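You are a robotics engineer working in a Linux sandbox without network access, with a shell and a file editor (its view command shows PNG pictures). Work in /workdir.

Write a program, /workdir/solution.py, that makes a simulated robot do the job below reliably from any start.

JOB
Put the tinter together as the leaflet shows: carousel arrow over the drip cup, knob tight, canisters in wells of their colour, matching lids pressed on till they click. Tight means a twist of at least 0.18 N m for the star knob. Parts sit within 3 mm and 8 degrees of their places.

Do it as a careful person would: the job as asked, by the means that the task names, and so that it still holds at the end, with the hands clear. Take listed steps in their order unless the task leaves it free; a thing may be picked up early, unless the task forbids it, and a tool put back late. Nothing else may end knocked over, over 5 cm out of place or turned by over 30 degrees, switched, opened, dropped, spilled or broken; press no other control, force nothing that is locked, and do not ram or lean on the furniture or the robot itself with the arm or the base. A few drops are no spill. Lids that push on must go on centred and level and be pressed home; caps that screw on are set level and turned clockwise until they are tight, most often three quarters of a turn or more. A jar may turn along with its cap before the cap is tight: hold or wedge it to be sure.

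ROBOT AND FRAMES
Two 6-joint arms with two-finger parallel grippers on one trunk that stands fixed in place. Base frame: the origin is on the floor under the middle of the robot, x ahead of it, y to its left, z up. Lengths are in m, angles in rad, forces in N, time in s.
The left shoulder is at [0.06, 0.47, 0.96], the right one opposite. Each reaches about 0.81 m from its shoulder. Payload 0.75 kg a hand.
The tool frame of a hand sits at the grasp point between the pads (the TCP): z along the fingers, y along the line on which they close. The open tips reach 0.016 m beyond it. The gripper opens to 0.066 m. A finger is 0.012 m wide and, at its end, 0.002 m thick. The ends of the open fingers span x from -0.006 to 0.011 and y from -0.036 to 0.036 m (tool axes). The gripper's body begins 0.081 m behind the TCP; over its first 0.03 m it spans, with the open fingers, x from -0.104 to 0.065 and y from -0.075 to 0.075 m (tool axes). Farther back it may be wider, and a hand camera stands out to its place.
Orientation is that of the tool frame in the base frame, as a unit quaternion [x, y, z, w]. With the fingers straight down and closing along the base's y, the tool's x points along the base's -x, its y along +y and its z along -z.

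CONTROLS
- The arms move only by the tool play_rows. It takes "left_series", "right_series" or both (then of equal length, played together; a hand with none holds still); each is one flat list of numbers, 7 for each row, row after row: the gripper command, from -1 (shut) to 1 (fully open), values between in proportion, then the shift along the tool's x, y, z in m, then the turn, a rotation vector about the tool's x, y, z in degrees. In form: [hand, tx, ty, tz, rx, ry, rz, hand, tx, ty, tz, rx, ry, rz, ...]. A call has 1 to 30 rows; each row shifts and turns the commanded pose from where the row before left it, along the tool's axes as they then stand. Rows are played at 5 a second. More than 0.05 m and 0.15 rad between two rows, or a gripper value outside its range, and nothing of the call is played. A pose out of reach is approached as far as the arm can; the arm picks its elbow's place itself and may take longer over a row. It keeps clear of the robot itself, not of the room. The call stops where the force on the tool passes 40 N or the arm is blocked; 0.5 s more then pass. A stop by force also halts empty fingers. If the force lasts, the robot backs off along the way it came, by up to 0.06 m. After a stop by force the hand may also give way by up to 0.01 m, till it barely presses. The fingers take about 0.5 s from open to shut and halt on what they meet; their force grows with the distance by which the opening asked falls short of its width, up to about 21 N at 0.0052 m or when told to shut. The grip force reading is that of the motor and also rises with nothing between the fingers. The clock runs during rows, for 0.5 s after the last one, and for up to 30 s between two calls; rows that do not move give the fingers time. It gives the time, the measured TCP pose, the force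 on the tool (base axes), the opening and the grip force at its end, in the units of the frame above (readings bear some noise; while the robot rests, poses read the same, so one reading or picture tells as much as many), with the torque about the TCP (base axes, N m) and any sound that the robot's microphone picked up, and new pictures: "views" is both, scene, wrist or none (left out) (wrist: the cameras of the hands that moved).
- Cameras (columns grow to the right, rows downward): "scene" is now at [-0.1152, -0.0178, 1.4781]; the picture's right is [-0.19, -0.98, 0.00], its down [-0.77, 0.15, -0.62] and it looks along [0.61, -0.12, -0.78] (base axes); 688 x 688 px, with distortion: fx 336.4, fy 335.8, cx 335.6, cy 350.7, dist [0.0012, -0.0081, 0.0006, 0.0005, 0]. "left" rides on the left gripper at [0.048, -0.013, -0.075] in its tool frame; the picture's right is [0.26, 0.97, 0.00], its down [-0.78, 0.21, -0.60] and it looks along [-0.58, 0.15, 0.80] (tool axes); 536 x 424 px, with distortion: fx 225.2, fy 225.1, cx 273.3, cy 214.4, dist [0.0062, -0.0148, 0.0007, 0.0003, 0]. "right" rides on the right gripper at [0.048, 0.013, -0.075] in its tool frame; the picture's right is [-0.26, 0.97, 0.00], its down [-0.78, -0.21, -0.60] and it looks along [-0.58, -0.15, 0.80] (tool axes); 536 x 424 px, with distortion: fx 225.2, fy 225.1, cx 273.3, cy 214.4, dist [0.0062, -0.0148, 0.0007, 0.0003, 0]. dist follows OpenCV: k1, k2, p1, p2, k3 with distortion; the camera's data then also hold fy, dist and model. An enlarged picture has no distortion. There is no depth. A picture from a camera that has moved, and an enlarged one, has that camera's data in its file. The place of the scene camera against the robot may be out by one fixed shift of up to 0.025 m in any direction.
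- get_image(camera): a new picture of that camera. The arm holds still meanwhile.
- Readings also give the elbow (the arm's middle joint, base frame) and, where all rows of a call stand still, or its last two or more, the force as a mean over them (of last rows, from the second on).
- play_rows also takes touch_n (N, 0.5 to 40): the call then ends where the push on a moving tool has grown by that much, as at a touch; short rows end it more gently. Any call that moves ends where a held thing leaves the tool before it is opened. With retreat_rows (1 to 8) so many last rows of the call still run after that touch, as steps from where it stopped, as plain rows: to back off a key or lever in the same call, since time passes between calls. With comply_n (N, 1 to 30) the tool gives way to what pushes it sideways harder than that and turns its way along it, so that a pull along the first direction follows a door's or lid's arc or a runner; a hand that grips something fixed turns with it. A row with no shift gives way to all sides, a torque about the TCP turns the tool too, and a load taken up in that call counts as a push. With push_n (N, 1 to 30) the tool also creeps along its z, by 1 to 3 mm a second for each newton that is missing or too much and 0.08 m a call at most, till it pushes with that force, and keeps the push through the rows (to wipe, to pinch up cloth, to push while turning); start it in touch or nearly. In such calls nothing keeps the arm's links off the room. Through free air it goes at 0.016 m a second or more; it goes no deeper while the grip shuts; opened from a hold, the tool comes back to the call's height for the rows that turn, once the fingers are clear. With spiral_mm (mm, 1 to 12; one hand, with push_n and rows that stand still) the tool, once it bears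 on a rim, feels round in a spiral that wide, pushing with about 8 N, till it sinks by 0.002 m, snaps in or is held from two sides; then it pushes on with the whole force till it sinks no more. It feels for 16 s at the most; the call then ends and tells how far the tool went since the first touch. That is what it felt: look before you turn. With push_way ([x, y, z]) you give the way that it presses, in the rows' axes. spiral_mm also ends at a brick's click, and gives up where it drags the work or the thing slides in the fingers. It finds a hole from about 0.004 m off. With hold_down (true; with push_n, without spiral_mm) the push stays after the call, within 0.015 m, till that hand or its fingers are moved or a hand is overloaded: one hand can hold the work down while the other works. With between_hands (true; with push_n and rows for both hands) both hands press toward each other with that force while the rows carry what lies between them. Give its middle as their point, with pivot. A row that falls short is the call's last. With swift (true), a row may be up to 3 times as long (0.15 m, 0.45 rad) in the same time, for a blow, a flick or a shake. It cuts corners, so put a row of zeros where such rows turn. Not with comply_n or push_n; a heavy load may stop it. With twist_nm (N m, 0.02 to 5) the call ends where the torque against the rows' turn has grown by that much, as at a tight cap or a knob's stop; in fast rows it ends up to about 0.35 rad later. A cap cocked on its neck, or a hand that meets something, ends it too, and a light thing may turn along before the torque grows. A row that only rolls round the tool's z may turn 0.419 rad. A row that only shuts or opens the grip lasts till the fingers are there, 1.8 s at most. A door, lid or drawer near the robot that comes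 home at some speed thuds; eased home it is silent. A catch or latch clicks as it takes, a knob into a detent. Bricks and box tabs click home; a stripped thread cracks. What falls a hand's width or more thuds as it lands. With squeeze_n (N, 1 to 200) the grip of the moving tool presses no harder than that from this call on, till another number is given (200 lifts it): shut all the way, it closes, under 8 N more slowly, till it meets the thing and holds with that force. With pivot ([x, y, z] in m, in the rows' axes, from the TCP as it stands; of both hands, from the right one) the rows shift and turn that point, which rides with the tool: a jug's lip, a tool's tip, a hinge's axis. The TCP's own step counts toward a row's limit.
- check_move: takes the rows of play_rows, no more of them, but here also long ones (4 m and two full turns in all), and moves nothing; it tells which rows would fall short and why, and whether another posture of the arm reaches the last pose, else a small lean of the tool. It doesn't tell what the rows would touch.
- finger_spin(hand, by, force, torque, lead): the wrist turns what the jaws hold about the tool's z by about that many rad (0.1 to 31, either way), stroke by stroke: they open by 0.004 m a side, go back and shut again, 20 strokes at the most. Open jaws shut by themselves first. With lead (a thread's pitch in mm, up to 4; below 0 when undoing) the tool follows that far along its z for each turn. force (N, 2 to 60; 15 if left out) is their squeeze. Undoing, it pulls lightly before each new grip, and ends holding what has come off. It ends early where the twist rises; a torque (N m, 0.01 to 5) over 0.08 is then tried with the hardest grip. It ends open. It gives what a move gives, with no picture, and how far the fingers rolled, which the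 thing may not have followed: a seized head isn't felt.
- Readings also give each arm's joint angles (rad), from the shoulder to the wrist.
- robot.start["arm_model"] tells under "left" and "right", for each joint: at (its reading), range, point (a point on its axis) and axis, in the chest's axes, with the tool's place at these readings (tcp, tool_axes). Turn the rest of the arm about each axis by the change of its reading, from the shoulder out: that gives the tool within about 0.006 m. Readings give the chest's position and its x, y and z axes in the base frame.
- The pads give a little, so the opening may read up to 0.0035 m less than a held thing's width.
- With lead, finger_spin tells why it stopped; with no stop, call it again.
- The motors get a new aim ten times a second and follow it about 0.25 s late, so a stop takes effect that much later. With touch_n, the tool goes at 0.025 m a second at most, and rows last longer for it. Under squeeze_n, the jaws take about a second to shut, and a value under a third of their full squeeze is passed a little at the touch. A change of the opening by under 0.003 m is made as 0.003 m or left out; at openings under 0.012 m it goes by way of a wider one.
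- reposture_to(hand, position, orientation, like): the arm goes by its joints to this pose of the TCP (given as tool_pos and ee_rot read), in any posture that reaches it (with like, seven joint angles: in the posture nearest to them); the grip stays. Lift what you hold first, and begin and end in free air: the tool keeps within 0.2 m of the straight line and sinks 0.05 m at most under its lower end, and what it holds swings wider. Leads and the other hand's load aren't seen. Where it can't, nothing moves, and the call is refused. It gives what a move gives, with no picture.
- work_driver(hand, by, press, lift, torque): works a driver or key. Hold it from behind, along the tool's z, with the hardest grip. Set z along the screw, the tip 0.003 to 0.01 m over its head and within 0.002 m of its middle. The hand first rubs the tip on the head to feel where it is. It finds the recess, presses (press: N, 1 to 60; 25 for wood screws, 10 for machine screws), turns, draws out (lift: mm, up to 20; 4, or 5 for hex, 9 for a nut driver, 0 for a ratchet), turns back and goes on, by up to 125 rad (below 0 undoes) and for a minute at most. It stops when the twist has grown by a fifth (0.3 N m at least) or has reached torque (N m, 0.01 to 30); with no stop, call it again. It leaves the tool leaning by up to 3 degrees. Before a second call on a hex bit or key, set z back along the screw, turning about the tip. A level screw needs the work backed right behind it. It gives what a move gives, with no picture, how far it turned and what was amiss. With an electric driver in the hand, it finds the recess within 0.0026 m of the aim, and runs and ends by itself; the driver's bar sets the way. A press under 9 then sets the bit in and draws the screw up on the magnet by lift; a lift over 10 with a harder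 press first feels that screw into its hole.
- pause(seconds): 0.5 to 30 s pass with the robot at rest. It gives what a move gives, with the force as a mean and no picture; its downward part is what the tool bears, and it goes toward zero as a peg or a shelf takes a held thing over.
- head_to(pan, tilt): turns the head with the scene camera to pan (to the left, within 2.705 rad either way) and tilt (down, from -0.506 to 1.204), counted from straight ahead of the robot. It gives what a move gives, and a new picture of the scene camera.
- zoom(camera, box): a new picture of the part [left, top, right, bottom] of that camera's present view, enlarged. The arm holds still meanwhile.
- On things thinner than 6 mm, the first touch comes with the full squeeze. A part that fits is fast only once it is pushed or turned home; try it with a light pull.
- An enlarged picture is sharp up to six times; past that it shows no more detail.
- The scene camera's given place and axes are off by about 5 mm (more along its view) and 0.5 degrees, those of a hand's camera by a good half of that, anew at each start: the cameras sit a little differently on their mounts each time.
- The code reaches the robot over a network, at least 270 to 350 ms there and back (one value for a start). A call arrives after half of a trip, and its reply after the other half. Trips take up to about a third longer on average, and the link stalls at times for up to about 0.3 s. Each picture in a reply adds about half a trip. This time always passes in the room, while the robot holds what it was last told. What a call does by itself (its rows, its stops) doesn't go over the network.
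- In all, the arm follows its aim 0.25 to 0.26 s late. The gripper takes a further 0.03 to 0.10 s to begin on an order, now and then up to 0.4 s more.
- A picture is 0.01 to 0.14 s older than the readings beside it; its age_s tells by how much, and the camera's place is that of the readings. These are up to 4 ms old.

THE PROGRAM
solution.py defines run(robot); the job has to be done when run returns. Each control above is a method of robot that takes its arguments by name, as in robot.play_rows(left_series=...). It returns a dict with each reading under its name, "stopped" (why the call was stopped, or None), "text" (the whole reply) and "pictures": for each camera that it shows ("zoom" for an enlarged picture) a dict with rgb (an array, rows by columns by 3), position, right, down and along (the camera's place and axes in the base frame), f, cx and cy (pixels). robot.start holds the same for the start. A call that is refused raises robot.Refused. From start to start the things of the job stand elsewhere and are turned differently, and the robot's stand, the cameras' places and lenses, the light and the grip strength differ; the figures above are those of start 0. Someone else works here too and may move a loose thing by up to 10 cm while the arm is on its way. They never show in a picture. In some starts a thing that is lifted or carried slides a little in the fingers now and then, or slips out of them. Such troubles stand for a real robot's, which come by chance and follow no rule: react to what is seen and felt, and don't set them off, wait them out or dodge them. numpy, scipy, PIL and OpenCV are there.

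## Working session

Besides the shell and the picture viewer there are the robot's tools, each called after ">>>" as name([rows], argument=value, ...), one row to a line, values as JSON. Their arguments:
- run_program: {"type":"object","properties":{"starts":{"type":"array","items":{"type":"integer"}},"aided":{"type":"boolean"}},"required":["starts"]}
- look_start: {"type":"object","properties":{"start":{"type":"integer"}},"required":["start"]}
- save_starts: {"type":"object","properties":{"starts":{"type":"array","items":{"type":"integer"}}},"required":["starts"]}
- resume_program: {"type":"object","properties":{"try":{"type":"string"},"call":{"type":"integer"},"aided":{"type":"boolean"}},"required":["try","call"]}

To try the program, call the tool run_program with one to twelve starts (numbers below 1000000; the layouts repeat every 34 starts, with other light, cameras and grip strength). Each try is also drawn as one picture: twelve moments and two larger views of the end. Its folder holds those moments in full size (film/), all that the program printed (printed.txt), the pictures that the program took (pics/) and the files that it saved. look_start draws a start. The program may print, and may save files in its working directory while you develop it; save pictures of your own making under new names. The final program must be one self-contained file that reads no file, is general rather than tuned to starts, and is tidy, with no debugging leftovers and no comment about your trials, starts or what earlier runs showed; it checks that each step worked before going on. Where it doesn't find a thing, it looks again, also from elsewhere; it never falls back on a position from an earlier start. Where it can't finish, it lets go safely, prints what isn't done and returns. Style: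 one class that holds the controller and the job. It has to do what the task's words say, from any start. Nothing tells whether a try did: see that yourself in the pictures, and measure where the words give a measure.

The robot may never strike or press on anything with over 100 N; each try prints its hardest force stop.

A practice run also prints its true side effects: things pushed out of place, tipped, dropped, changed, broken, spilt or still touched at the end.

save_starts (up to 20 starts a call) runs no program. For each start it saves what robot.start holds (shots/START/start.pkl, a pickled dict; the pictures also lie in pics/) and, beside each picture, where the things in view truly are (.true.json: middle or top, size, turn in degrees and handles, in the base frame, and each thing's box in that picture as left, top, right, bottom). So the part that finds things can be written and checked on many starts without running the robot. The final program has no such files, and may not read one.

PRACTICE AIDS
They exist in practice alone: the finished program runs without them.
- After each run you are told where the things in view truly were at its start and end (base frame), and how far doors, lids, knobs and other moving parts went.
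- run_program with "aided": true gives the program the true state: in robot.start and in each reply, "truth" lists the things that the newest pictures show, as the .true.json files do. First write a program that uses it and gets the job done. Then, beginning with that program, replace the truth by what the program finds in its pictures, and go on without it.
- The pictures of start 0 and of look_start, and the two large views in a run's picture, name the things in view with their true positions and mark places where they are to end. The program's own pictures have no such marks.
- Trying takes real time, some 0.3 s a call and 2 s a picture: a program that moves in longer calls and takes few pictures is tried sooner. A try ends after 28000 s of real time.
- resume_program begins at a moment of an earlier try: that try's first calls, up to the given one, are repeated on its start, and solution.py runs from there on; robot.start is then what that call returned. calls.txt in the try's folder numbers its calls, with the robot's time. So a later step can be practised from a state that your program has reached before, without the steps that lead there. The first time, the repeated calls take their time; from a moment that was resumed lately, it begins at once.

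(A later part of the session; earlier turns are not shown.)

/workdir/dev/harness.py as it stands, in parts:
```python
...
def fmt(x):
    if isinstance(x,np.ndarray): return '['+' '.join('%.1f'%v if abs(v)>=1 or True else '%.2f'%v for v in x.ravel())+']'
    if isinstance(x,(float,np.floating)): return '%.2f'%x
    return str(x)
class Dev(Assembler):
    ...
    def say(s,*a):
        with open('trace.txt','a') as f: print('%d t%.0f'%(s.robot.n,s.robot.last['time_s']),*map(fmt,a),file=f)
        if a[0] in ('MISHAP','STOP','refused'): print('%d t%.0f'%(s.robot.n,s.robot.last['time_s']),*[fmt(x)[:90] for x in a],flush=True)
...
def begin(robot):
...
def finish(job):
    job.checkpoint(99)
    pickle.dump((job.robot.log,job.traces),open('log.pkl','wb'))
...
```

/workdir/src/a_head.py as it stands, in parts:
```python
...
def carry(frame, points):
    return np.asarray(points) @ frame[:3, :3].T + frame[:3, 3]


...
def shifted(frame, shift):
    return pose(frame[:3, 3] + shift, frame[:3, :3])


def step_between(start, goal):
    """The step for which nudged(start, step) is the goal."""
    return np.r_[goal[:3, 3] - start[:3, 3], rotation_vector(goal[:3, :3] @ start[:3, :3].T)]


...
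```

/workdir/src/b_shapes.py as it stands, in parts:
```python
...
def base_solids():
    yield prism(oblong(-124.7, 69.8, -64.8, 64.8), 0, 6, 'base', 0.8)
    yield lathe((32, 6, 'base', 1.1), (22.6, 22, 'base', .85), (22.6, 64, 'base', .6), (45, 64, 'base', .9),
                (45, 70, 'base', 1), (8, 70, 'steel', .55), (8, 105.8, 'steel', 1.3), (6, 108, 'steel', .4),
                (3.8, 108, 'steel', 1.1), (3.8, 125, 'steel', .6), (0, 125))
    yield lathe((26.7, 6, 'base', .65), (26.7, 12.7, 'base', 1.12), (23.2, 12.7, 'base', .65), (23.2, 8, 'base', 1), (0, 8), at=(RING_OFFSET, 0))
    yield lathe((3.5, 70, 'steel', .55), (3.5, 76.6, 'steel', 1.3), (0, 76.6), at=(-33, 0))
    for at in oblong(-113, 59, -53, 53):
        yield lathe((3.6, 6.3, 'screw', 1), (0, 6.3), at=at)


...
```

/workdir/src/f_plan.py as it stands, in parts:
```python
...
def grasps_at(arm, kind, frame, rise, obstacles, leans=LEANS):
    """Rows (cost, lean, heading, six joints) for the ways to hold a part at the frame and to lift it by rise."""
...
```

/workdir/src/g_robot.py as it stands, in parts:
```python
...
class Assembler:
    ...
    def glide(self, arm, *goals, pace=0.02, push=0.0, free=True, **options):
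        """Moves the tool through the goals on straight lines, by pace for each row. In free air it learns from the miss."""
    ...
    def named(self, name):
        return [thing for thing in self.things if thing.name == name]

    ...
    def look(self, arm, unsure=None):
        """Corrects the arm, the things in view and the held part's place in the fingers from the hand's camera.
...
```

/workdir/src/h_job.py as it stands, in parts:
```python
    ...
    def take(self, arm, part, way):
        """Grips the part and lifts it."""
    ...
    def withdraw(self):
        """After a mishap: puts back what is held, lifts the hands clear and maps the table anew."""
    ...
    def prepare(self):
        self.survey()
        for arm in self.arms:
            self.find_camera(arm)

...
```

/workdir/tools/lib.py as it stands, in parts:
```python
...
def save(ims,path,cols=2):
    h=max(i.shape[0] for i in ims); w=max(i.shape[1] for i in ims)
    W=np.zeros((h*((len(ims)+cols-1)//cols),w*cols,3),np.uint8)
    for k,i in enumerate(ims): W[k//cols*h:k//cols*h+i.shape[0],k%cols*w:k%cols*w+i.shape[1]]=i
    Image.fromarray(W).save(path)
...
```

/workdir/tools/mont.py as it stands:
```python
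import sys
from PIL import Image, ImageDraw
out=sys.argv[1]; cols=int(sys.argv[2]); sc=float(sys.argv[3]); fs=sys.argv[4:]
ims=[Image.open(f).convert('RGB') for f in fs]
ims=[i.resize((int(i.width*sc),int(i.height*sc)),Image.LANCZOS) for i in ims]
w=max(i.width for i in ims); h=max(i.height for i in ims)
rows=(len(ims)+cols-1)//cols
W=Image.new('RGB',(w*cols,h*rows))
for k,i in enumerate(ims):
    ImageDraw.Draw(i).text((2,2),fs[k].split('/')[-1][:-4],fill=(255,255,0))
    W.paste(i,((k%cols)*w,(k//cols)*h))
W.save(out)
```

```bash
cd /workdir && grep -v "travel" runs/018_start102/trace.txt | cut -c1-190 | awk '$1>=103 && $1<=150' | grep -v "above"; python tools/mont.py /tmp/m.jpg 2 0.6 runs/018_start102/look_106.jpg runs/018_start102/look_116.jpg runs/018_start102/look_140.jpg runs/018_start105/survey_328.jpg
```

```text
104 t156     look [0.7 0.3 -0.3 -2.8 -1.6 1.9] held 453 0.79 [-0.0 -0.1 -0.1 -0.7 0.6 -0.4] 
106 t159     look [-0.6 0.1 0.0 -1.2 -0.6 0.3] held 453 0.76 [0.0 -0.0 0.0 -0.0 -0.1 -0.0] 
108 t161     look [-1.8 -1.0 -1.1 1.3 1.0 -7.0] held 450 0.75 [-0.0 0.0 -0.0 -0.0 -0.1 -0.0] 
108 t161   PECK carousel 55.00 0 [-3.7 -0.7 45.5 -1.6 5.5 -4.5]
110 t163     look [-0.1 -0.0 0.1 0.2 0.1 0.2] held 451 0.75 [-0.0 0.0 -0.0 0.1 -0.1 -0.2] 
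112 t166     look [-0.1 1.3 0.5 -0.6 -3.1 3.1] held 439 0.74 [-0.7 -0.9 0.1 -36.6 24.5 -9.4] 
112 t166   PECK carousel 38.00 0 [0.1 2.0 35.8 -30.0 21.3 -5.6]
114 t168     look [-0.3 1.6 -0.8 -1.9 1.4 4.2] held 439 0.74 [-0.1 -0.1 -0.0 -4.7 3.9 -1.2] 
116 t171     look [1.3 -1.5 1.5 -1.3 1.7 -1.1] held 429 0.76 [-0.0 -0.0 -0.0 -0.7 0.8 -0.3] 
116 t171   PECK carousel 38.00 1 [0.1 0.4 35.7 2.5 2.6 1.1]
118 t173     look [-1.0 1.4 -0.3 -1.4 -2.2 0.0] held 441 0.77 [-0.0 -0.0 0.0 -1.5 0.9 -0.4] 
120 t176     look [0.3 -0.6 0.8 1.6 -1.5 -2.8] held 445 0.76 [-0.2 -0.3 -0.1 -10.1 6.4 -3.0] 
120 t176   PECK carousel 38.00 2 [0.2 1.3 36.5 -4.0 4.4 -2.0]
122 t178     look [-1.2 -0.2 -0.5 0.0 0.3 -0.2] held 452 0.73 [0.0 -0.0 0.0 -1.0 0.7 -0.2] 
124 t180     look [0.5 -0.8 0.2 0.6 0.6 -3.6] held 465 0.76 [-0.5 -0.9 0.0 -35.0 19.5 -10.0] 
124 t180   PECK carousel 38.00 3 [-1.4 0.8 35.1 -29.6 25.3 -10.9]
126 t182     look [-0.0 0.4 0.2 -1.3 0.3 2.6] held 468 0.73 [-0.3 -0.7 0.0 -27.5 12.8 -10.4] 
128 t185     look [-0.1 0.2 -0.3 2.7 -0.2 -1.7] held 461 0.74 [-0.7 -2.0 0.2 -74.3 23.1 -34.8] 
128 t185   PECK carousel 38.00 4 [0.9 1.4 37.0 -65.1 19.0 -38.4]
130 t187     look [0.6 -1.3 1.6 2.9 -5.7 1.0] held 465 0.72 [-0.0 -0.1 0.1 -3.6 0.6 -0.9] 
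132 t190     look [0.5 -0.5 0.6 1.3 -0.5 1.3] held 458 0.72 [-0.2 -1.1 0.1 -40.9 6.1 -12.6] 
132 t190   PECK carousel 38.00 5 [0.2 -0.0 37.5 -31.9 3.3 -12.3]
134 t192     look [0.1 -0.5 0.4 0.0 0.2 -0.3] held 456 0.73 [0.0 -0.0 0.0 -1.2 -0.3 -0.1] [('spacer', 30, 0.23)]
136 t195     look [0.7 -0.6 0.6 -0.6 0.2 1.0] held 456 0.73 [-0.0 -0.3 0.0 -11.9 1.2 -2.5] [('spacer', 28, 0.25)]
136 t195   PECK carousel 38.00 6 [0.3 -1.2 37.2 -4.8 2.9 1.3]
138 t197     look [0.6 0.5 -1.5 2.8 6.4 -0.9] held 456 0.71 [-0.0 -0.0 0.0 -0.9 0.1 -0.1] [('spacer', 30, 0.23)]
140 t199     look [1.4 -2.1 -0.3 1.6 4.3 -0.0] held 459 0.73 [-0.1 -0.3 0.0 -9.4 1.7 -1.2] [('spacer', 30, 0.23)]
140 t199   PECK carousel 38.00 7 [1.1 -1.1 36.3 -1.1 6.6 -4.5]
140 t199 MISHAP the carousel does not go into its place
144 t208     look [0.0 0.0 0.0 0.0 0.0 0.0] held 461 0.76 [0.0 -0.0 -0.1 1.2 -1.0 0.3] 
146 t210     look [0.0 0.0 0.0 0.0 0.0 0.0] held 460 0.75 [0.0 0.0 0.0 -0.3 0.1 0.0] 
148 t212     look [0.0 0.0 0.0 0.0 0.0 0.0] held 460 0.75 [-0.0 -0.0 -0.0 0.2 -0.1 -0.1] 
148 t212   PECK carousel 0.00 0 [3.1 4.5 7.9 21.8 -5.9 -3.9]
150 t214     look [0.0 0.0 0.0 0.0 0.0 0.0] held 461 0.75 [0.0 0.0 -0.0 0.3 -0.2 0.0] 
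```

View /tmp/m.jpg

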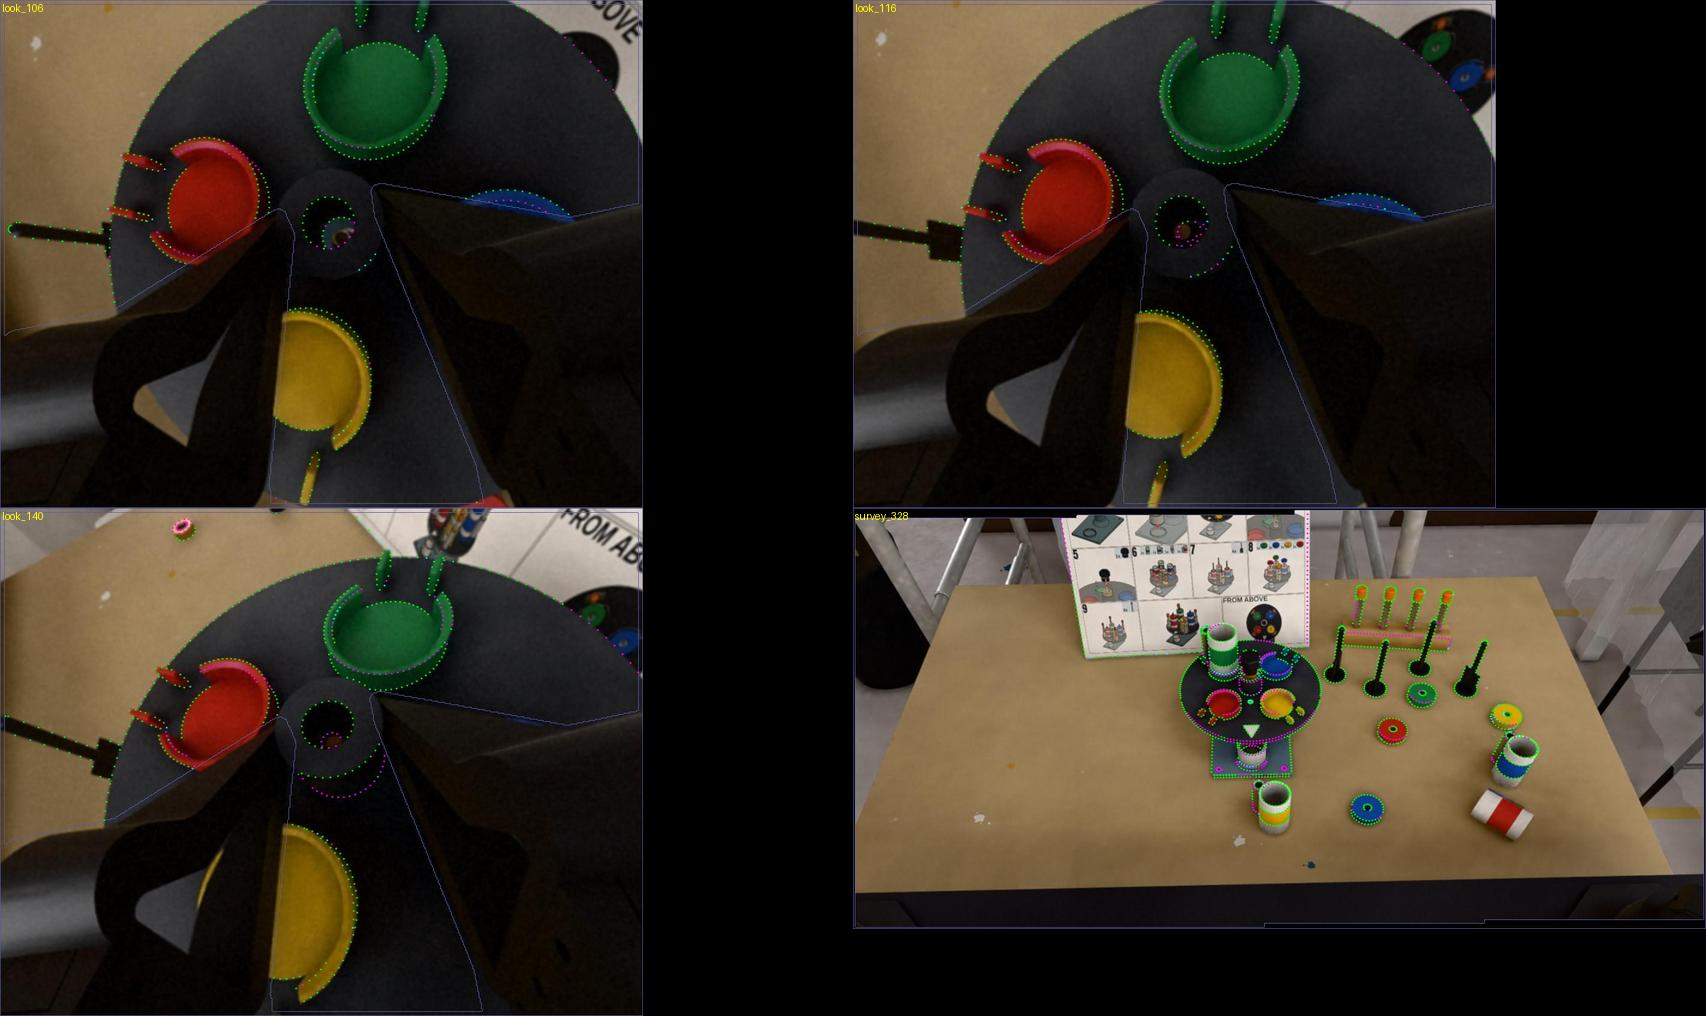

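```bash
cd /workdir && python - <<'E'
from PIL import Image
import numpy as np
def crop(run,n,c,r=45,g=1):
    im=Image.open(f'runs/{run}/look_{n}.jpg'); a=np.array(im.crop((c[0]-r*2,c[1]-r*2,c[0]+r*2,c[1]+r*2)).resize((360,360),Image.BICUBIC)).astype(float)
    return np.clip(255*(a/255)**g,0,255).astype(np.uint8)
ims=[crop('018_start102',n,(550,375),g=.6) for n in (104,106,108,110,116)]+[crop('013_start105',n,(550,400),g=.6) for n in (48,50,52,54,56)]
W=np.vstack([np.hstack(ims[:5]),np.hstack(ims[5:])]); Image.fromarray(W).save('/tmp/m.jpg')
E
grep -A9 "carousel \(left\|right\)" runs/013_start10?/trace.txt runs/018_start10?/trace.txt | grep "held" | cut -c1-150 | head -20
```

```text
runs/013_start102/trace.txt-61 t87     look [0.0 0.0 0.0 0.0 0.0 0.0] held 448 0.71 [-0.1 0.3 -0.2 0.2 2.2 -1.1] 
runs/013_start102/trace.txt-63 t90     look [0.0 0.0 0.0 0.0 0.0 0.0] held 449 0.72 [0.0 -0.0 -0.0 -0.2 0.9 -0.2] 
runs/013_start102/trace.txt-65 t92     look [0.0 0.0 0.0 0.0 0.0 0.0] held 448 0.71 [0.0 -0.0 -0.0 0.0 -0.8 0.2] 
runs/013_start102/trace.txt-67 t94     look [0.0 0.0 0.0 0.0 0.0 0.0] held 447 0.72 [-0.0 0.0 0.0 0.2 -0.3 0.2] 
runs/013_start102/trace.txt-84 t117     look [0.0 0.0 0.0 0.0 0.0 0.0] held 457 0.79 [-0.0 0.6 -0.2 -1.6 -1.0 2.8] 
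runs/013_start102/trace.txt-86 t120     look [0.0 0.0 0.0 0.0 0.0 0.0] held 454 0.69 [0.0 0.1 0.0 5.7 -0.4 -0.8] 
runs/013_start102/trace.txt-90 t126     look [1.5 1.1 1.1 -0.1 -5.4 -2.7] held 454 0.76 [-0.0 0.0 -0.0 -0.0 0.1 -0.1] 
runs/013_start105/trace.txt-42 t68     look [0.0 0.0 0.0 0.0 0.0 0.0] held 482 0.74 [0.0 -0.0 0.1 0.9 0.7 -1.7] 
runs/013_start105/trace.txt-44 t71     look [-0.3 0.4 -0.3 1.1 0.3 0.0] held 479 0.75 [0.0 -0.1 0.0 -2.4 -1.4 0.1] [('spacer', 33, 0.36)]
runs/013_start105/trace.txt-48 t78     look [0.4 0.2 0.2 -1.7 -0.6 0.9] held 480 0.71 [-0.0 0.0 -0.0 -0.2 0.7 -0.6] 
runs/013_start105/trace.txt-50 t81     look [0.1 -0.3 0.4 -1.0 -0.4 0.2] held 482 0.73 [0.0 -0.0 -0.0 -0.0 0.2 0.3] 
runs/018_start102/trace.txt-72 t110     look [0.1 0.1 -0.1 0.1 -0.1 0.1] held 450 0.71 [-0.0 0.1 0.2 -1.8 -0.5 0.2] 
runs/018_start102/trace.txt-74 t113     look [-0.1 -0.1 0.3 -0.6 0.3 -0.1] held 450 0.69 [0.0 -0.0 0.0 -1.6 0.8 0.3] 
runs/018_start102/trace.txt-78 t120     look [0.0 0.0 0.0 0.0 0.0 0.0] held 449 0.70 [-0.0 -0.0 -0.1 1.0 -1.1 -0.6] 
runs/018_start102/trace.txt-98 t149     look [0.0 0.0 0.0 0.0 0.0 0.0] held 451 0.81 [-0.1 -0.2 -0.1 0.1 -1.5 -2.3] 
runs/018_start102/trace.txt-100 t151     look [0.0 0.0 0.0 0.0 0.0 0.0] held 453 0.75 [0.0 0.0 0.0 1.5 -0.2 -0.7] 
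runs/018_start102/trace.txt-104 t156     look [0.7 0.3 -0.3 -2.8 -1.6 1.9] held 453 0.79 [-0.0 -0.1 -0.1 -0.7 0.6 -0.4] 
runs/018_start105/trace.txt-71 t118     look [0.0 0.0 0.0 0.0 0.0 0.0] held 466 0.73 [-0.4 0.7 -1.6 2.9 2.2 -4.6] 
runs/018_start105/trace.txt-73 t120     look [-0.2 -0.2 0.8 -0.8 -0.2 0.6] held 471 0.73 [0.1 -0.1 -0.0 -4.4 -4.8 0.3] [('spacer', 31, 0.42)]
runs/018_start105/trace.txt-77 t128     look [0.4 -0.1 0.6 -2.8 -0.2 2.3] held 472 0.72 [-0.0 0.0 -0.0 -0.1 0.4 -0.1] [('blue lid', 21, 0.43)]
```

View /tmp/m.jpg

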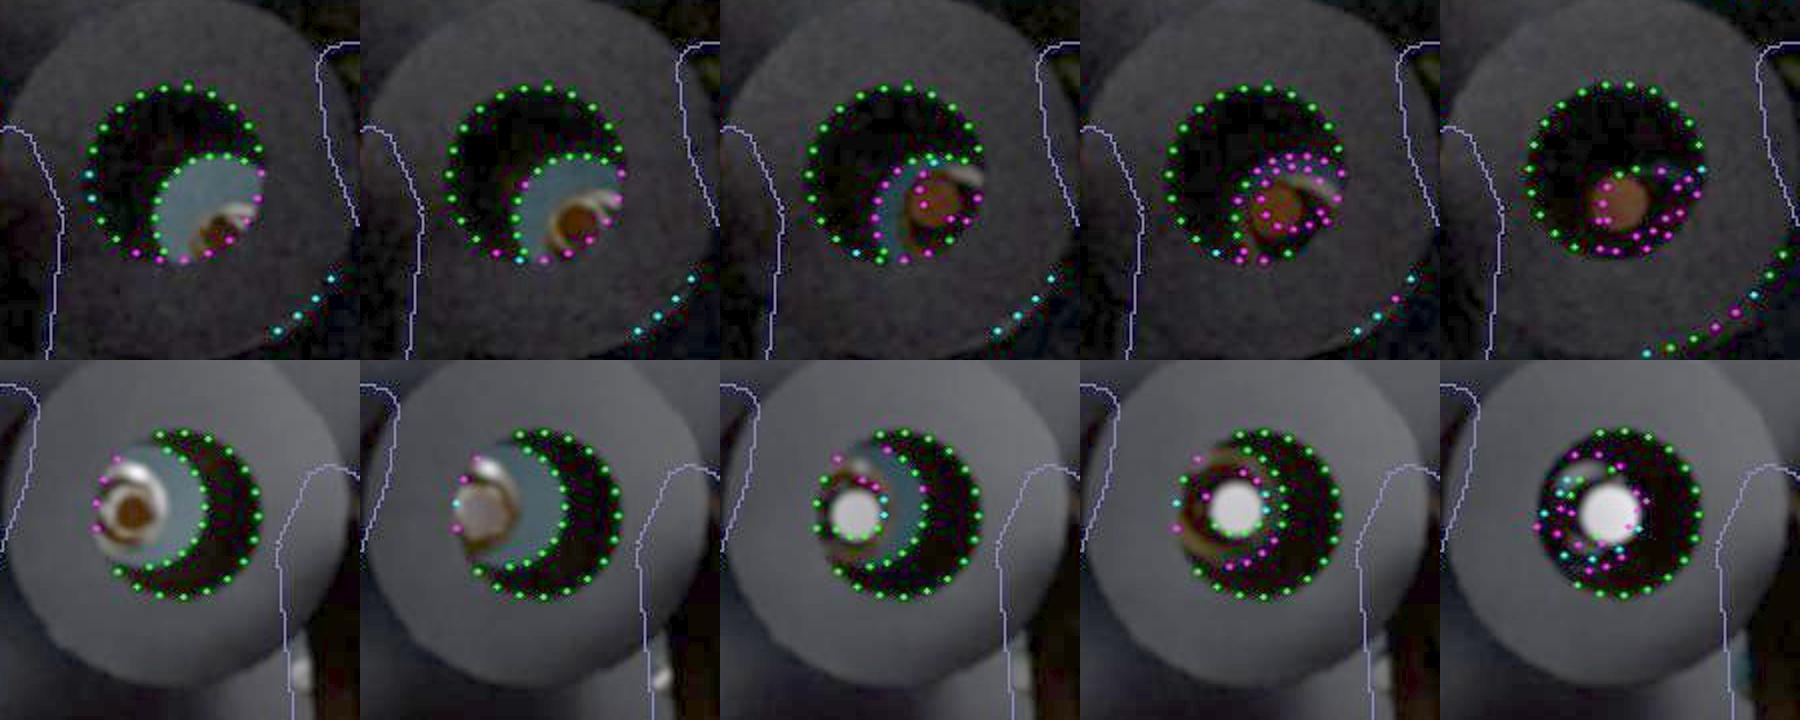

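```bash
cd /workdir && python - <<'E'
p='src/b_shapes.py'; s=open(p).read()
s=s.replace("(8, 105.8, 'steel', 1.3), (6, 108, 'steel', .4),\n                (3.8, 108, 'steel', 1.1), (3.8, 125, 'steel', .6), (0, 125))","(8, 105.8, 'bore', 2), (6, 108, 'bore', 2),\n                (3.8, 108, 'bore', 2), (3.8, 125, 'shaded', 1), (0, 125))").replace("(8, 70, 'steel', .55)","(8, 70, 'bore', 2)")
open(p,'w').write(s)
E
grep "checkpoint" runs/018_start105/trace.txt | tr '\n' ';'
cat > solution.py <<'E'
exec(open('/workdir/dev/harness.py').read())
def run(robot):
    job,step,cfg=begin(robot)
    HANDLING['canister'].height=0.045
    try:
        job.prepare()
        for k in range(16):
            part=job.named(['blue','yellow','green'][k%3]+' canister')
            if not part: continue
            part=part[0]; arm=job.arms[1]
            ways=grasps_at(arm,'canister',part.pose,LIFT,job.things); way=ways[ways[:,0].argmin()]
            try:
                job.take(arm,part,way); g0=arm.grip
                job.glide(arm,shifted(arm.tool,0.06*UP)); job.look(arm)
                job.glide(arm,shifted(arm.tool,-0.06*UP)); job.look(arm)
                print(k,part.name,fmt(step_between(g0,arm.grip)*1e3),fmt(carry(arm.grip,0.045*UP)*1e3),fmt(part.support))
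                job.put(arm,*arm.home)
            except RuntimeError as e:
                job.say('MISHAP',e); job.withdraw()
    except Exception: traceback.print_exc(file=__import__('sys').stdout)
    finish(job)
E
```

```text
9 t5 == checkpoint 0;32 t52 == checkpoint 1;95 t151 == checkpoint 2;123 t192 == checkpoint 3;285 t556 == checkpoint 4;311 t595 == checkpoint 5;349 t618 == checkpoint 99;
```

>>> run_program(starts=[105,139])

```text
start 105: the program ran to its end; ended at 471 s after 357 calls; force stops 0; side effects: none; picture: runs/019_start105/film.png
truly, at the start (base frame, m): drip cup middle [0.382, 0.379, 0.756], turned -105.0 degrees; tinter carousel middle [0.564, 0.251, 0.757], turned -89.0 degrees; brass spacer middle [0.506, 0.408, 0.744], turned -94.0 degrees; red tint canister middle [0.362, -0.301, 0.777], turned 12.0 degrees; tint stirrer middle [0.643, -0.166, 0.794], turned -31.0 degrees; pump plunger middle [0.743, -0.211, 0.799], turned -96.0 degrees; yellow tint canister middle [0.338, -0.035, 0.777], turned 38.0 degrees; tint stirrer middle [0.607, -0.235, 0.794], turned -16.0 degrees; pump plunger middle [0.737, -0.261, 0.799], turned -96.0 degrees; blue tint canister middle [0.418, -0.418, 0.777], turned 6.0 degrees; tint stirrer middle [0.656, -0.324, 0.794], turned -13.0 degrees; pump plunger middle [0.732, -0.311, 0.799], turned -96.0 degrees; green tint canister middle [0.44, -0.16, 0.777], turned -34.0 degrees; tint stirrer middle [0.602, -0.397, 0.794], turned 31.0 degrees; pump plunger middle [0.726, -0.361, 0.799], turned -96.0 degrees; star knob middle [0.57, 0.436, 0.754], turned -72.0 degrees
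truly, at the end (base frame, m): drip cup middle [0.382, 0.379, 0.756], turned -105.0 degrees; tinter carousel middle [0.564, 0.251, 0.757], turned -89.0 degrees; brass spacer middle [0.506, 0.408, 0.744], turned -94.0 degrees; red tint canister middle [0.362, -0.301, 0.777], turned 12.0 degrees; tint stirrer middle [0.643, -0.166, 0.794], turned -31.0 degrees; pump plunger middle [0.743, -0.211, 0.799], turned -96.0 degrees; yellow tint canister middle [0.342, -0.024, 0.777], turned 36.0 degrees; tint stirrer middle [0.607, -0.235, 0.794], turned -16.0 degrees; pump plunger middle [0.737, -0.261, 0.799], turned -96.0 degrees; blue tint canister middle [0.42, -0.418, 0.777], turned 6.0 degrees; tint stirrer middle [0.656, -0.324, 0.794], turned -13.0 degrees; pump plunger middle [0.732, -0.311, 0.799], turned -96.0 degrees; green tint canister middle [0.368, -0.079, 0.759], turned 79.0 degrees; tint stirrer middle [0.602, -0.397, 0.794], turned 31.0 degrees; pump plunger middle [0.726, -0.361, 0.799], turned -96.0 degrees; star knob middle [0.57, 0.436, 0.754], turned -72.0 degrees
0 blue canister [-0.0 0.0 0.0 -1.7 0.4 1.8] [4.8 -0.2 10.6] 0.78
1 yellow canister [0.0 -0.0 0.0 1.0 0.4 -0.3] [3.3 -0.1 9.8] 0.58
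2 green canister [0.0 -0.0 -0.0 0.2 -0.0 -0.2] [2.4 -0.1 11.0] 0.78
3 blue canister [-0.0 0.0 0.0 0.0 -0.1 -1.1] [3.8 -0.1 8.7] 0.77
4 yellow canister [0.0 0.0 0.1 -0.2 0.7 -0.8] [4.4 -0.1 8.8] 0.57
157 t214 STOP stopped in row 4 (right hand): the held thing left the tool; the commanded pose is now the
157 t214 MISHAP the green canister slipped out of the fingers
6 blue canister [0.1 -0.0 -0.1 0.2 -0.4 -0.5] [4.6 -0.2 10.2] 0.72
7 yellow canister [-0.0 -0.1 0.0 1.5 -0.4 0.5] [3.0 -0.1 10.6] 0.53
9 blue canister [0.0 -0.0 -0.0 0.4 -0.2 -0.8] [4.7 -0.1 11.6] 0.86
10 yellow canister [-0.0 0.0 0.0 0.5 -0.2 -1.0] [3.7 -0.2 9.5] 0.54
12 blue canister [0.1 0.0 -0.1 -0.3 0.3 -0.8] [4.3 -0.2 8.4] 0.79
13 yellow canister [0.0 -0.0 0.0 0.3 0.5 -0.1] [2.8 -0.1 10.0] 0.56
15 blue canister [0.0 0.1 -0.0 -0.9 -0.2 -0.3] [3.9 -0.1 8.2] 0.77

start 139: the program ran to its end; ended at 525 s after 436 calls; force stops 0; side effects: none; picture: runs/019_start139/film.png
truly, at the start (base frame, m): drip cup middle [0.382, 0.379, 0.756], turned -105.0 degrees; tinter carousel middle [0.564, 0.251, 0.757], turned -89.0 degrees; brass spacer middle [0.506, 0.408, 0.744], turned -94.0 degrees; red tint canister middle [0.362, -0.301, 0.777], turned 12.0 degrees; tint stirrer middle [0.643, -0.166, 0.794], turned -31.0 degrees; pump plunger middle [0.743, -0.211, 0.799], turned -96.0 degrees; yellow tint canister middle [0.338, -0.035, 0.777], turned 38.0 degrees; tint stirrer middle [0.607, -0.235, 0.794], turned -16.0 degrees; pump plunger middle [0.737, -0.261, 0.799], turned -96.0 degrees; blue tint canister middle [0.418, -0.418, 0.777], turned 6.0 degrees; tint stirrer middle [0.656, -0.324, 0.794], turned -13.0 degrees; pump plunger middle [0.732, -0.311, 0.799], turned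 -96.0 degrees; green tint canister middle [0.44, -0.16, 0.777], turned -34.0 degrees; tint stirrer middle [0.602, -0.397, 0.794], turned 31.0 degrees; pump plunger middle [0.726, -0.361, 0.799], turned -96.0 degrees; star knob middle [0.57, 0.436, 0.754], turned -72.0 degrees
truly, at the end (base frame, m): drip cup middle [0.382, 0.379, 0.756], turned -105.0 degrees; tinter carousel middle [0.564, 0.251, 0.757], turned -89.0 degrees; brass spacer middle [0.506, 0.408, 0.744], turned -94.0 degrees; red tint canister middle [0.362, -0.301, 0.777], turned 12.0 degrees; tint stirrer middle [0.643, -0.166, 0.794], turned -31.0 degrees; pump plunger middle [0.743, -0.211, 0.799], turned -96.0 degrees; yellow tint canister middle [0.341, -0.034, 0.777], turned 45.0 degrees; tint stirrer middle [0.607, -0.235, 0.794], turned -16.0 degrees; pump plunger middle [0.737, -0.261, 0.799], turned -96.0 degrees; blue tint canister middle [0.299, -0.519, 0.759], turned -75.0 degrees; tint stirrer middle [0.656, -0.324, 0.794], turned -13.0 degrees; pump plunger middle [0.732, -0.311, 0.799], turned -96.0 degrees; green tint canister middle [0.433, -0.149, 0.777], turned -20.0 degrees; tint stirrer middle [0.602, -0.397, 0.794], turned 31.0 degrees; pump plunger middle [0.726, -0.361, 0.799], turned -96.0 degrees; star knob middle [0.57, 0.436, 0.754], turned -72.0 degrees
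0 blue canister [0.0 -0.0 0.0 -0.4 0.6 -0.1] [5.2 -0.2 9.1] 0.84
1 yellow canister [0.1 0.1 -0.1 -1.2 0.4 -0.7] [4.2 -0.1 9.1] 0.78
2 green canister [0.0 -0.0 -0.0 0.6 -0.2 -0.5] [4.3 -0.2 9.3] 0.85
3 blue canister [0.1 -0.0 -0.1 -0.2 0.4 0.7] [4.8 -0.2 9.2] 0.79
4 yellow canister [0.0 -0.0 -0.1 0.1 -0.1 -1.1] [4.6 -0.1 10.9] 0.79
155 t194 STOP stopped in row 5 (right hand): the held thing left the tool; the commanded pose is now the
155 t194 MISHAP the green canister slipped out of the fingers
6 blue canister [-0.0 0.0 0.0 0.3 0.3 -0.9] [4.7 -0.1 10.8] 0.82
7 yellow canister [-0.0 0.0 0.0 -0.7 -0.2 -0.0] [4.1 -0.1 8.5] 0.81
8 green canister [0.0 0.0 0.0 0.0 0.6 0.0] [3.2 -0.1 9.4] 0.88
9 blue canister [-0.0 0.0 0.0 -0.6 0.5 0.3] [4.5 -0.2 9.5] 0.80
10 yellow canister [0.1 -0.0 -0.0 -0.0 1.2 0.1] [2.8 -0.1 8.7] 0.77
11 green canister [0.1 -0.0 -0.1 0.3 0.1 -1.6] [3.4 -0.2 10.8] 0.82
12 blue canister [-0.0 0.1 0.0 -1.3 -0.1 0.1] [5.2 -0.2 9.4] 0.80
13 yellow canister [-0.1 0.0 -0.1 -0.7 -2.0 4.2] [1.5 0.1 8.2] 0.18
14 green canister [-0.0 0.1 -0.0 -0.9 -0.4 0.2] [4.6 -0.1 9.1] 0.80
430 t519 STOP stopped in row 5 (right hand): the held thing left the tool; the commanded pose is now the
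430 t519 MISHAP the blue canister slipped out of the fingers
```

```bash
cd /workdir && wc -l src/* dev/harness.py && cat src/a_head.py src/b_shapes.py
```

```text
   91 src/a_head.py
  128 src/b_shapes.py
  281 src/c_vision.py
  166 src/d_search.py
  156 src/e_arm.py
   90 src/f_plan.py
  248 src/g_robot.py
  254 src/h_job.py
   71 dev/harness.py
 1485 total
"""Assembles the carousel tinter.

The scene camera maps the table by fitting edge models of the parts to its pictures. Each part is
taken with a leaning hand whose camera looks straight down past the fingers; that camera measures
the held part against its seat, so the arm's own errors drop out.
"""
from itertools import combinations, islice, product
from types import SimpleNamespace as Record

import cv2
import numpy as np
from scipy.linalg import block_diag
from scipy.ndimage import distance_transform_edt
from scipy.spatial import ConvexHull
from scipy.spatial.transform import Rotation

MM = 1e-3
DEG = np.pi / 180
TABLE_Z = 0.74
UP = np.array([0.0, 0.0, 1.0])


# ---------------------------------------------------------------- poses

def pose(position=(0, 0, 0), turn=None):
    """4 x 4 pose from a position and a rotation matrix."""
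    out = np.eye(4)
    out[:3, 3] = position
    if turn is not None:
        out[:3, :3] = turn
    return out


def rotation(vector):
    return cv2.Rodrigues(np.asarray(vector, float))[0]


def rotation_vector(matrix):
    return Rotation.from_matrix(matrix[:3, :3]).as_rotvec()


def upright(position, yaw=0.0):
    return pose(position, rotation(UP * yaw))


def inverse(frame):
    return pose(-frame[:3, :3].T @ frame[:3, 3], frame[:3, :3].T)


def carry(frame, points):
    return np.asarray(points) @ frame[:3, :3].T + frame[:3, 3]


def nudged(frame, step, pivot=None):
    """The pose turned by step[3:] about the pivot (its own origin by default), shifted by step[:3]."""
    pivot = frame[:3, 3] if pivot is None else pivot
    turn = rotation(step[3:])
    return pose(pivot + turn @ (frame[:3, 3] - pivot) + step[:3], turn @ frame[:3, :3])


def shifted(frame, shift):
    return pose(frame[:3, 3] + shift, frame[:3, :3])


def step_between(start, goal):
    """The step for which nudged(start, step) is the goal."""
    return np.r_[goal[:3, 3] - start[:3, 3], rotation_vector(goal[:3, :3] @ start[:3, :3].T)]


def yaw_of(frame):
    return np.arctan2(frame[1, 0] - frame[0, 1], frame[0, 0] + frame[1, 1])


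def tilt_of(frame):
    return np.arccos(np.clip(frame[2, 2], -1, 1))


def wrapped(angle, period=2 * np.pi):
    return (angle + period / 2) % period - period / 2


def spread(x, y, z, roll, pitch, yaw, axes=np.eye(3), lever=np.zeros(3)):
    """Root of a pose's covariance, from standard deviations in mm and degrees along the axes.

    The lever leads from the point about which it may turn to its origin."""
    root = block_diag(axes, axes) * [x * MM, y * MM, z * MM, roll * DEG, pitch * DEG, yaw * DEG]
    root[:3] += np.cross(root[3:].T, lever).T
    return root


FIXED = spread(0, 0, 0, 0, 0, 0)

# ---------------------------------------------------------------- shapes of the parts (mm)

PAINT = {
    'table': (176, 147, 102), 'base': (108, 124, 130), 'disc': (47, 46, 46), 'black': (26, 20, 15),
    'white': (236, 228, 212), 'orange': (243, 118, 28), 'brass': (160, 115, 25), 'steel': (150, 145, 140),
    'rod': (136, 110, 66), 'wood': (190, 148, 80), 'screw': (100, 88, 82), 'bore': (10, 9, 9),
    'shaded': (155, 144, 120), 'mirror': (98, 76, 40), 'paper': (215, 210, 195),
    'red': (192, 30, 12), 'green': (28, 124, 54), 'blue': (18, 80, 168), 'yellow': (242, 188, 12)}
WELL_ANGLES = {'green': 45 * DEG, 'red': 135 * DEG, 'blue': -45 * DEG, 'yellow': -135 * DEG}
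TURN_PERIOD = {'canister': 360 * DEG, 'stirrer': 180 * DEG, 'knob': 60 * DEG}
WELL_RADIUS, BARREL_OFFSET, RING_OFFSET, RACK_PITCH = 60.0, 36.0, -90.0, 50.0


def lathe(*profile, at=(0, 0), gap=(0, 0)):
    """A turned solid. Each (radius, height, paint, shade) also colours the face up to the next one;
    gap is the direction and half width of a sector that is left out."""
    return 'lathe', profile, at, gap


def prism(corners, bottom, top, paint, shade=0.7):
    """A convex upright prism, corners anticlockwise; shade is that of its sides."""
    return 'prism', np.array(corners, float), (bottom, top), (paint, shade)


def block(corners, paint):
    """The convex solid round these corners."""
    return 'block', np.array(corners, float), None, paint


def oblong(x0, x1, y0, y1, angle=0.0):
    return np.array([(x0, y0), (x1, y0), (x1, y1), (x0, y1)]) @ rotation(UP * angle)[:2, :2].T


def shape(*solids):
    """Tables of faces and edges, in metres, for ray casting and edge matching."""
    faces, colours, circles, prisms, lines = [], [], [], [], []
    for kind, outline, where, more in solids:
        if kind == 'lathe':
            sector = [np.cos(more[0]), np.sin(more[0]), np.cos(more[1]) if more[1] else 2.0]
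            circles += [[*np.array([*where, r, z]) * MM, *sector] for r, z, *_ in outline if r]
            for (r0, z0, paint, shade), (r1, z1, *_) in zip(outline, outline[1:]):
                faces.append([*np.array([*where, r0, z0, r1, z1]) * MM, *sector])
                colours.append(np.array(PAINT[paint]) * shade)
            continue
        if kind == 'block':
            hull = ConvexHull(outline * MM)
            prisms.append((hull.equations[:, :3], -hull.equations[:, 3], np.tile(PAINT[more], (hull.nsimplex, 1))))
            lines += [outline[list(pair)] * MM for pair in {p for s in hull.simplices for p in combinations(sorted(s), 2)}]
            continue
        low, high = (np.c_[outline, np.full(len(outline), z)] * MM for z in where)
        normals = np.cross(np.roll(low, -1, 0) - low, UP)
        normals = np.vstack([normals / np.linalg.norm(normals, axis=1)[:, None], UP, -UP])
        offsets = np.sum(normals * np.vstack([low, high[0], low[0]]), 1)
        prisms.append((normals, offsets, np.outer([more[1]] * len(low) + [1, more[1]], PAINT[more[0]])))
        lines += list(zip(high, np.roll(high, -1, 0)))
        if where[1] - where[0] > 1:
            lines += list(zip(low, np.roll(low, -1, 0))) + list(zip(low, high))
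    circles, lines = np.array(circles).reshape(-1, 7), np.array(lines).reshape(-1, 2, 3)
    rims = np.vstack([circles[:, [0, 1, 3]] + np.outer(circles[:, 2], way) for way in ((1, 1, 0), (-1, -1, 0))])
    extent = np.vstack([rims, lines.reshape(-1, 3)])
    low, high = extent.min(0), extent.max(0)
    return Record(faces=np.array(faces).reshape(-1, 9), colours=np.array(colours).reshape(-1, 3), circles=circles,
                  prisms=prisms, lines=lines, middle=(low + high) / 2, half=(high - low) / 2,
                  reach=np.linalg.norm(high - low) / 2)


def carousel_solids():
    yield lathe((0, 0, 'disc', .6), (114, 0, 'disc', .55), (114, 6, 'disc', 1), (18, 6, 'disc', .55),
                (18, 34, 'disc', 1.1), (8.4, 34, 'bore', 1), (8.4, 0))
    yield prism([(-82, 13.3), (-108, 0), (-82, -13.3)], 6, 6.2, 'white')
    for paint, angle in WELL_ANGLES.items():
        at = WELL_RADIUS * np.array([np.cos(angle), np.sin(angle)])
        yield lathe((27, 6, paint, .7), (27, 17, paint, 1), (23.3, 17, paint, .7), (23.3, 6), at=at, gap=(angle, 42 * DEG))
        yield lathe((23.3, 6.4, paint, .85), (0, 6.4), at=at)
        for y0, y1 in ((11, 13.8), (-13.8, -11)):
            yield prism(oblong(90, 103, y0, y1, angle), 6, 17, paint, 0.85)


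def base_solids():
    yield prism(oblong(-124.7, 69.8, -64.8, 64.8), 0, 6, 'base', 0.8)
    yield lathe((32, 6, 'base', 1.1), (22.6, 22, 'base', .85), (22.6, 64, 'base', .6), (45, 64, 'base', .9),
                (45, 70, 'base', 1), (8, 70, 'bore', 2), (8, 105.8, 'bore', 2), (6, 108, 'bore', 2),
                (3.8, 108, 'bore', 2), (3.8, 125, 'shaded', 1), (0, 125))
    yield lathe((26.7, 6, 'base', .65), (26.7, 12.7, 'base', 1.12), (23.2, 12.7, 'base', .65), (23.2, 8, 'base', 1), (0, 8), at=(RING_OFFSET, 0))
    yield lathe((3.5, 70, 'steel', .55), (3.5, 76.6, 'steel', 1.3), (0, 76.6), at=(-33, 0))
    for at in oblong(-113, 59, -53, 53):
        yield lathe((3.6, 6.3, 'screw', 1), (0, 6.3), at=at)


def canister_solids(paint):
    yield lathe((0, 0, 'shaded', 1), (23, 0, 'shaded', 1), (23, 25.6, paint, .8), (23, 57.4, 'white', .88),
                (23, 73.8, 'white', 1), (20.4, 73.8, 'shaded', .65), (20.4, 4, 'shaded', .17), (0, 4))
    yield lathe((0, 0, 'mirror', 1), (9.8, 0, 'mirror', 1), (9.8, 58, 'steel', 1), (6.9, 58, 'bore', 1), (6.9, 3, 'bore', 1),
                (0, 3), at=(BARREL_OFFSET, 0))


FINGER = np.array([(-1, 0, 16.8), (8.9, 0, 16.8), (8.9, 2, 16.8), (-1, 2, 16.8), (20.2, 25.7, -39), (19, 5.4, -36),
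                   (-26.2, 7, -54), (-26.2, 28, -54)])
KNUCKLE = np.array([(19, 5, -36), (20.2, 26, -39), (28, 27, -46), (28, 5, -46), (28, 29, -68), (28, 4, -68),
                    (-26.2, 6.5, -54), (-26.2, 4, -68), (-26.2, 29, -68)])
STAR = [(16.3 * np.cos(a * DEG), 16.3 * np.sin(a * DEG)) for k in range(0, 360, 60) for a in (k - 7, k + 7)]
SHAPES = {
    'base': shape(*base_solids()),
    'carousel': shape(*carousel_solids()),
    'cup': shape(lathe((0, 0, 'white', .7), (22.8, 0, 'white', .85), (22.8, 32, 'white', 1), (20.4, 32, 'white', .55),
                       (20.4, 4.5, 'white', .35), (0, 4.5))),
    'spacer': shape(lathe((8.3, 0, 'brass', .5), (15, 0, 'brass', .6), (15, 9, 'brass', 1), (8.3, 9, 'brass', .6), (8.3, 0))),
    'knob': shape(lathe((0, 0, 'black', 1), (12.4, 0, 'black', 1), (12.4, 16)), prism(STAR, 16, 27.4, 'black', 1)),
    'stirrer': shape(lathe((0, 0, 'black', 1), (19.4, 0, 'black', 1), (19.4, 4.4, 'black', 1), (5, 4.4, 'black', 1),
                           (5, 105, 'black', 1), (2.5, 108, 'black', 1), (0, 108)),
                     prism(oblong(-16.6, 16.6, -1.5, 1.5), 4.4, 44, 'black', 1)),
    'plunger': shape(lathe((0, 0, 'rod', 1), (6.4, 0, 'rod', 1), (6.4, 88.5, 'orange', .7), (9.4, 88.5, 'orange', .9),
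                           (9.4, 104.2, 'orange', 1), (7.7, 106, 'orange', 1), (0, 106))),
    'finger': shape(block(FINGER, 'black')),
    'other finger': shape(block(FINGER * [1, -1, 1], 'black')),
    'leaflet': shape(block([(x, y, z) for y in (-210, 210) for x, z in ((0, 0), (151, 264), (156, 261), (5, 0))], 'paper')),
    'rack': shape(prism(oblong(-18, 18, -102.4, 102.4), 0, 30, 'wood', 0.7))}
for _paint in WELL_ANGLES:
    SHAPES[_paint + ' canister'] = shape(*canister_solids(_paint))
    SHAPES[_paint + ' lid'] = shape(lathe((6.1, 0, _paint, .5), (19.8, 0, _paint, .5), (19.8, 6, _paint, .5), (24, 6, _paint, .7),
                                          (24, 16, _paint, 1), (6.1, 16, _paint, .4), (6.1, 0)))


def body(name, frame):
    """A thing on the map; its own token makes it equal to itself alone."""
    return Record(token=object(), name=name, kind=name.split()[-1], shape=SHAPES[name], pose=frame, seat=None, tight=False,
                  seen=0, support=0.0)
```

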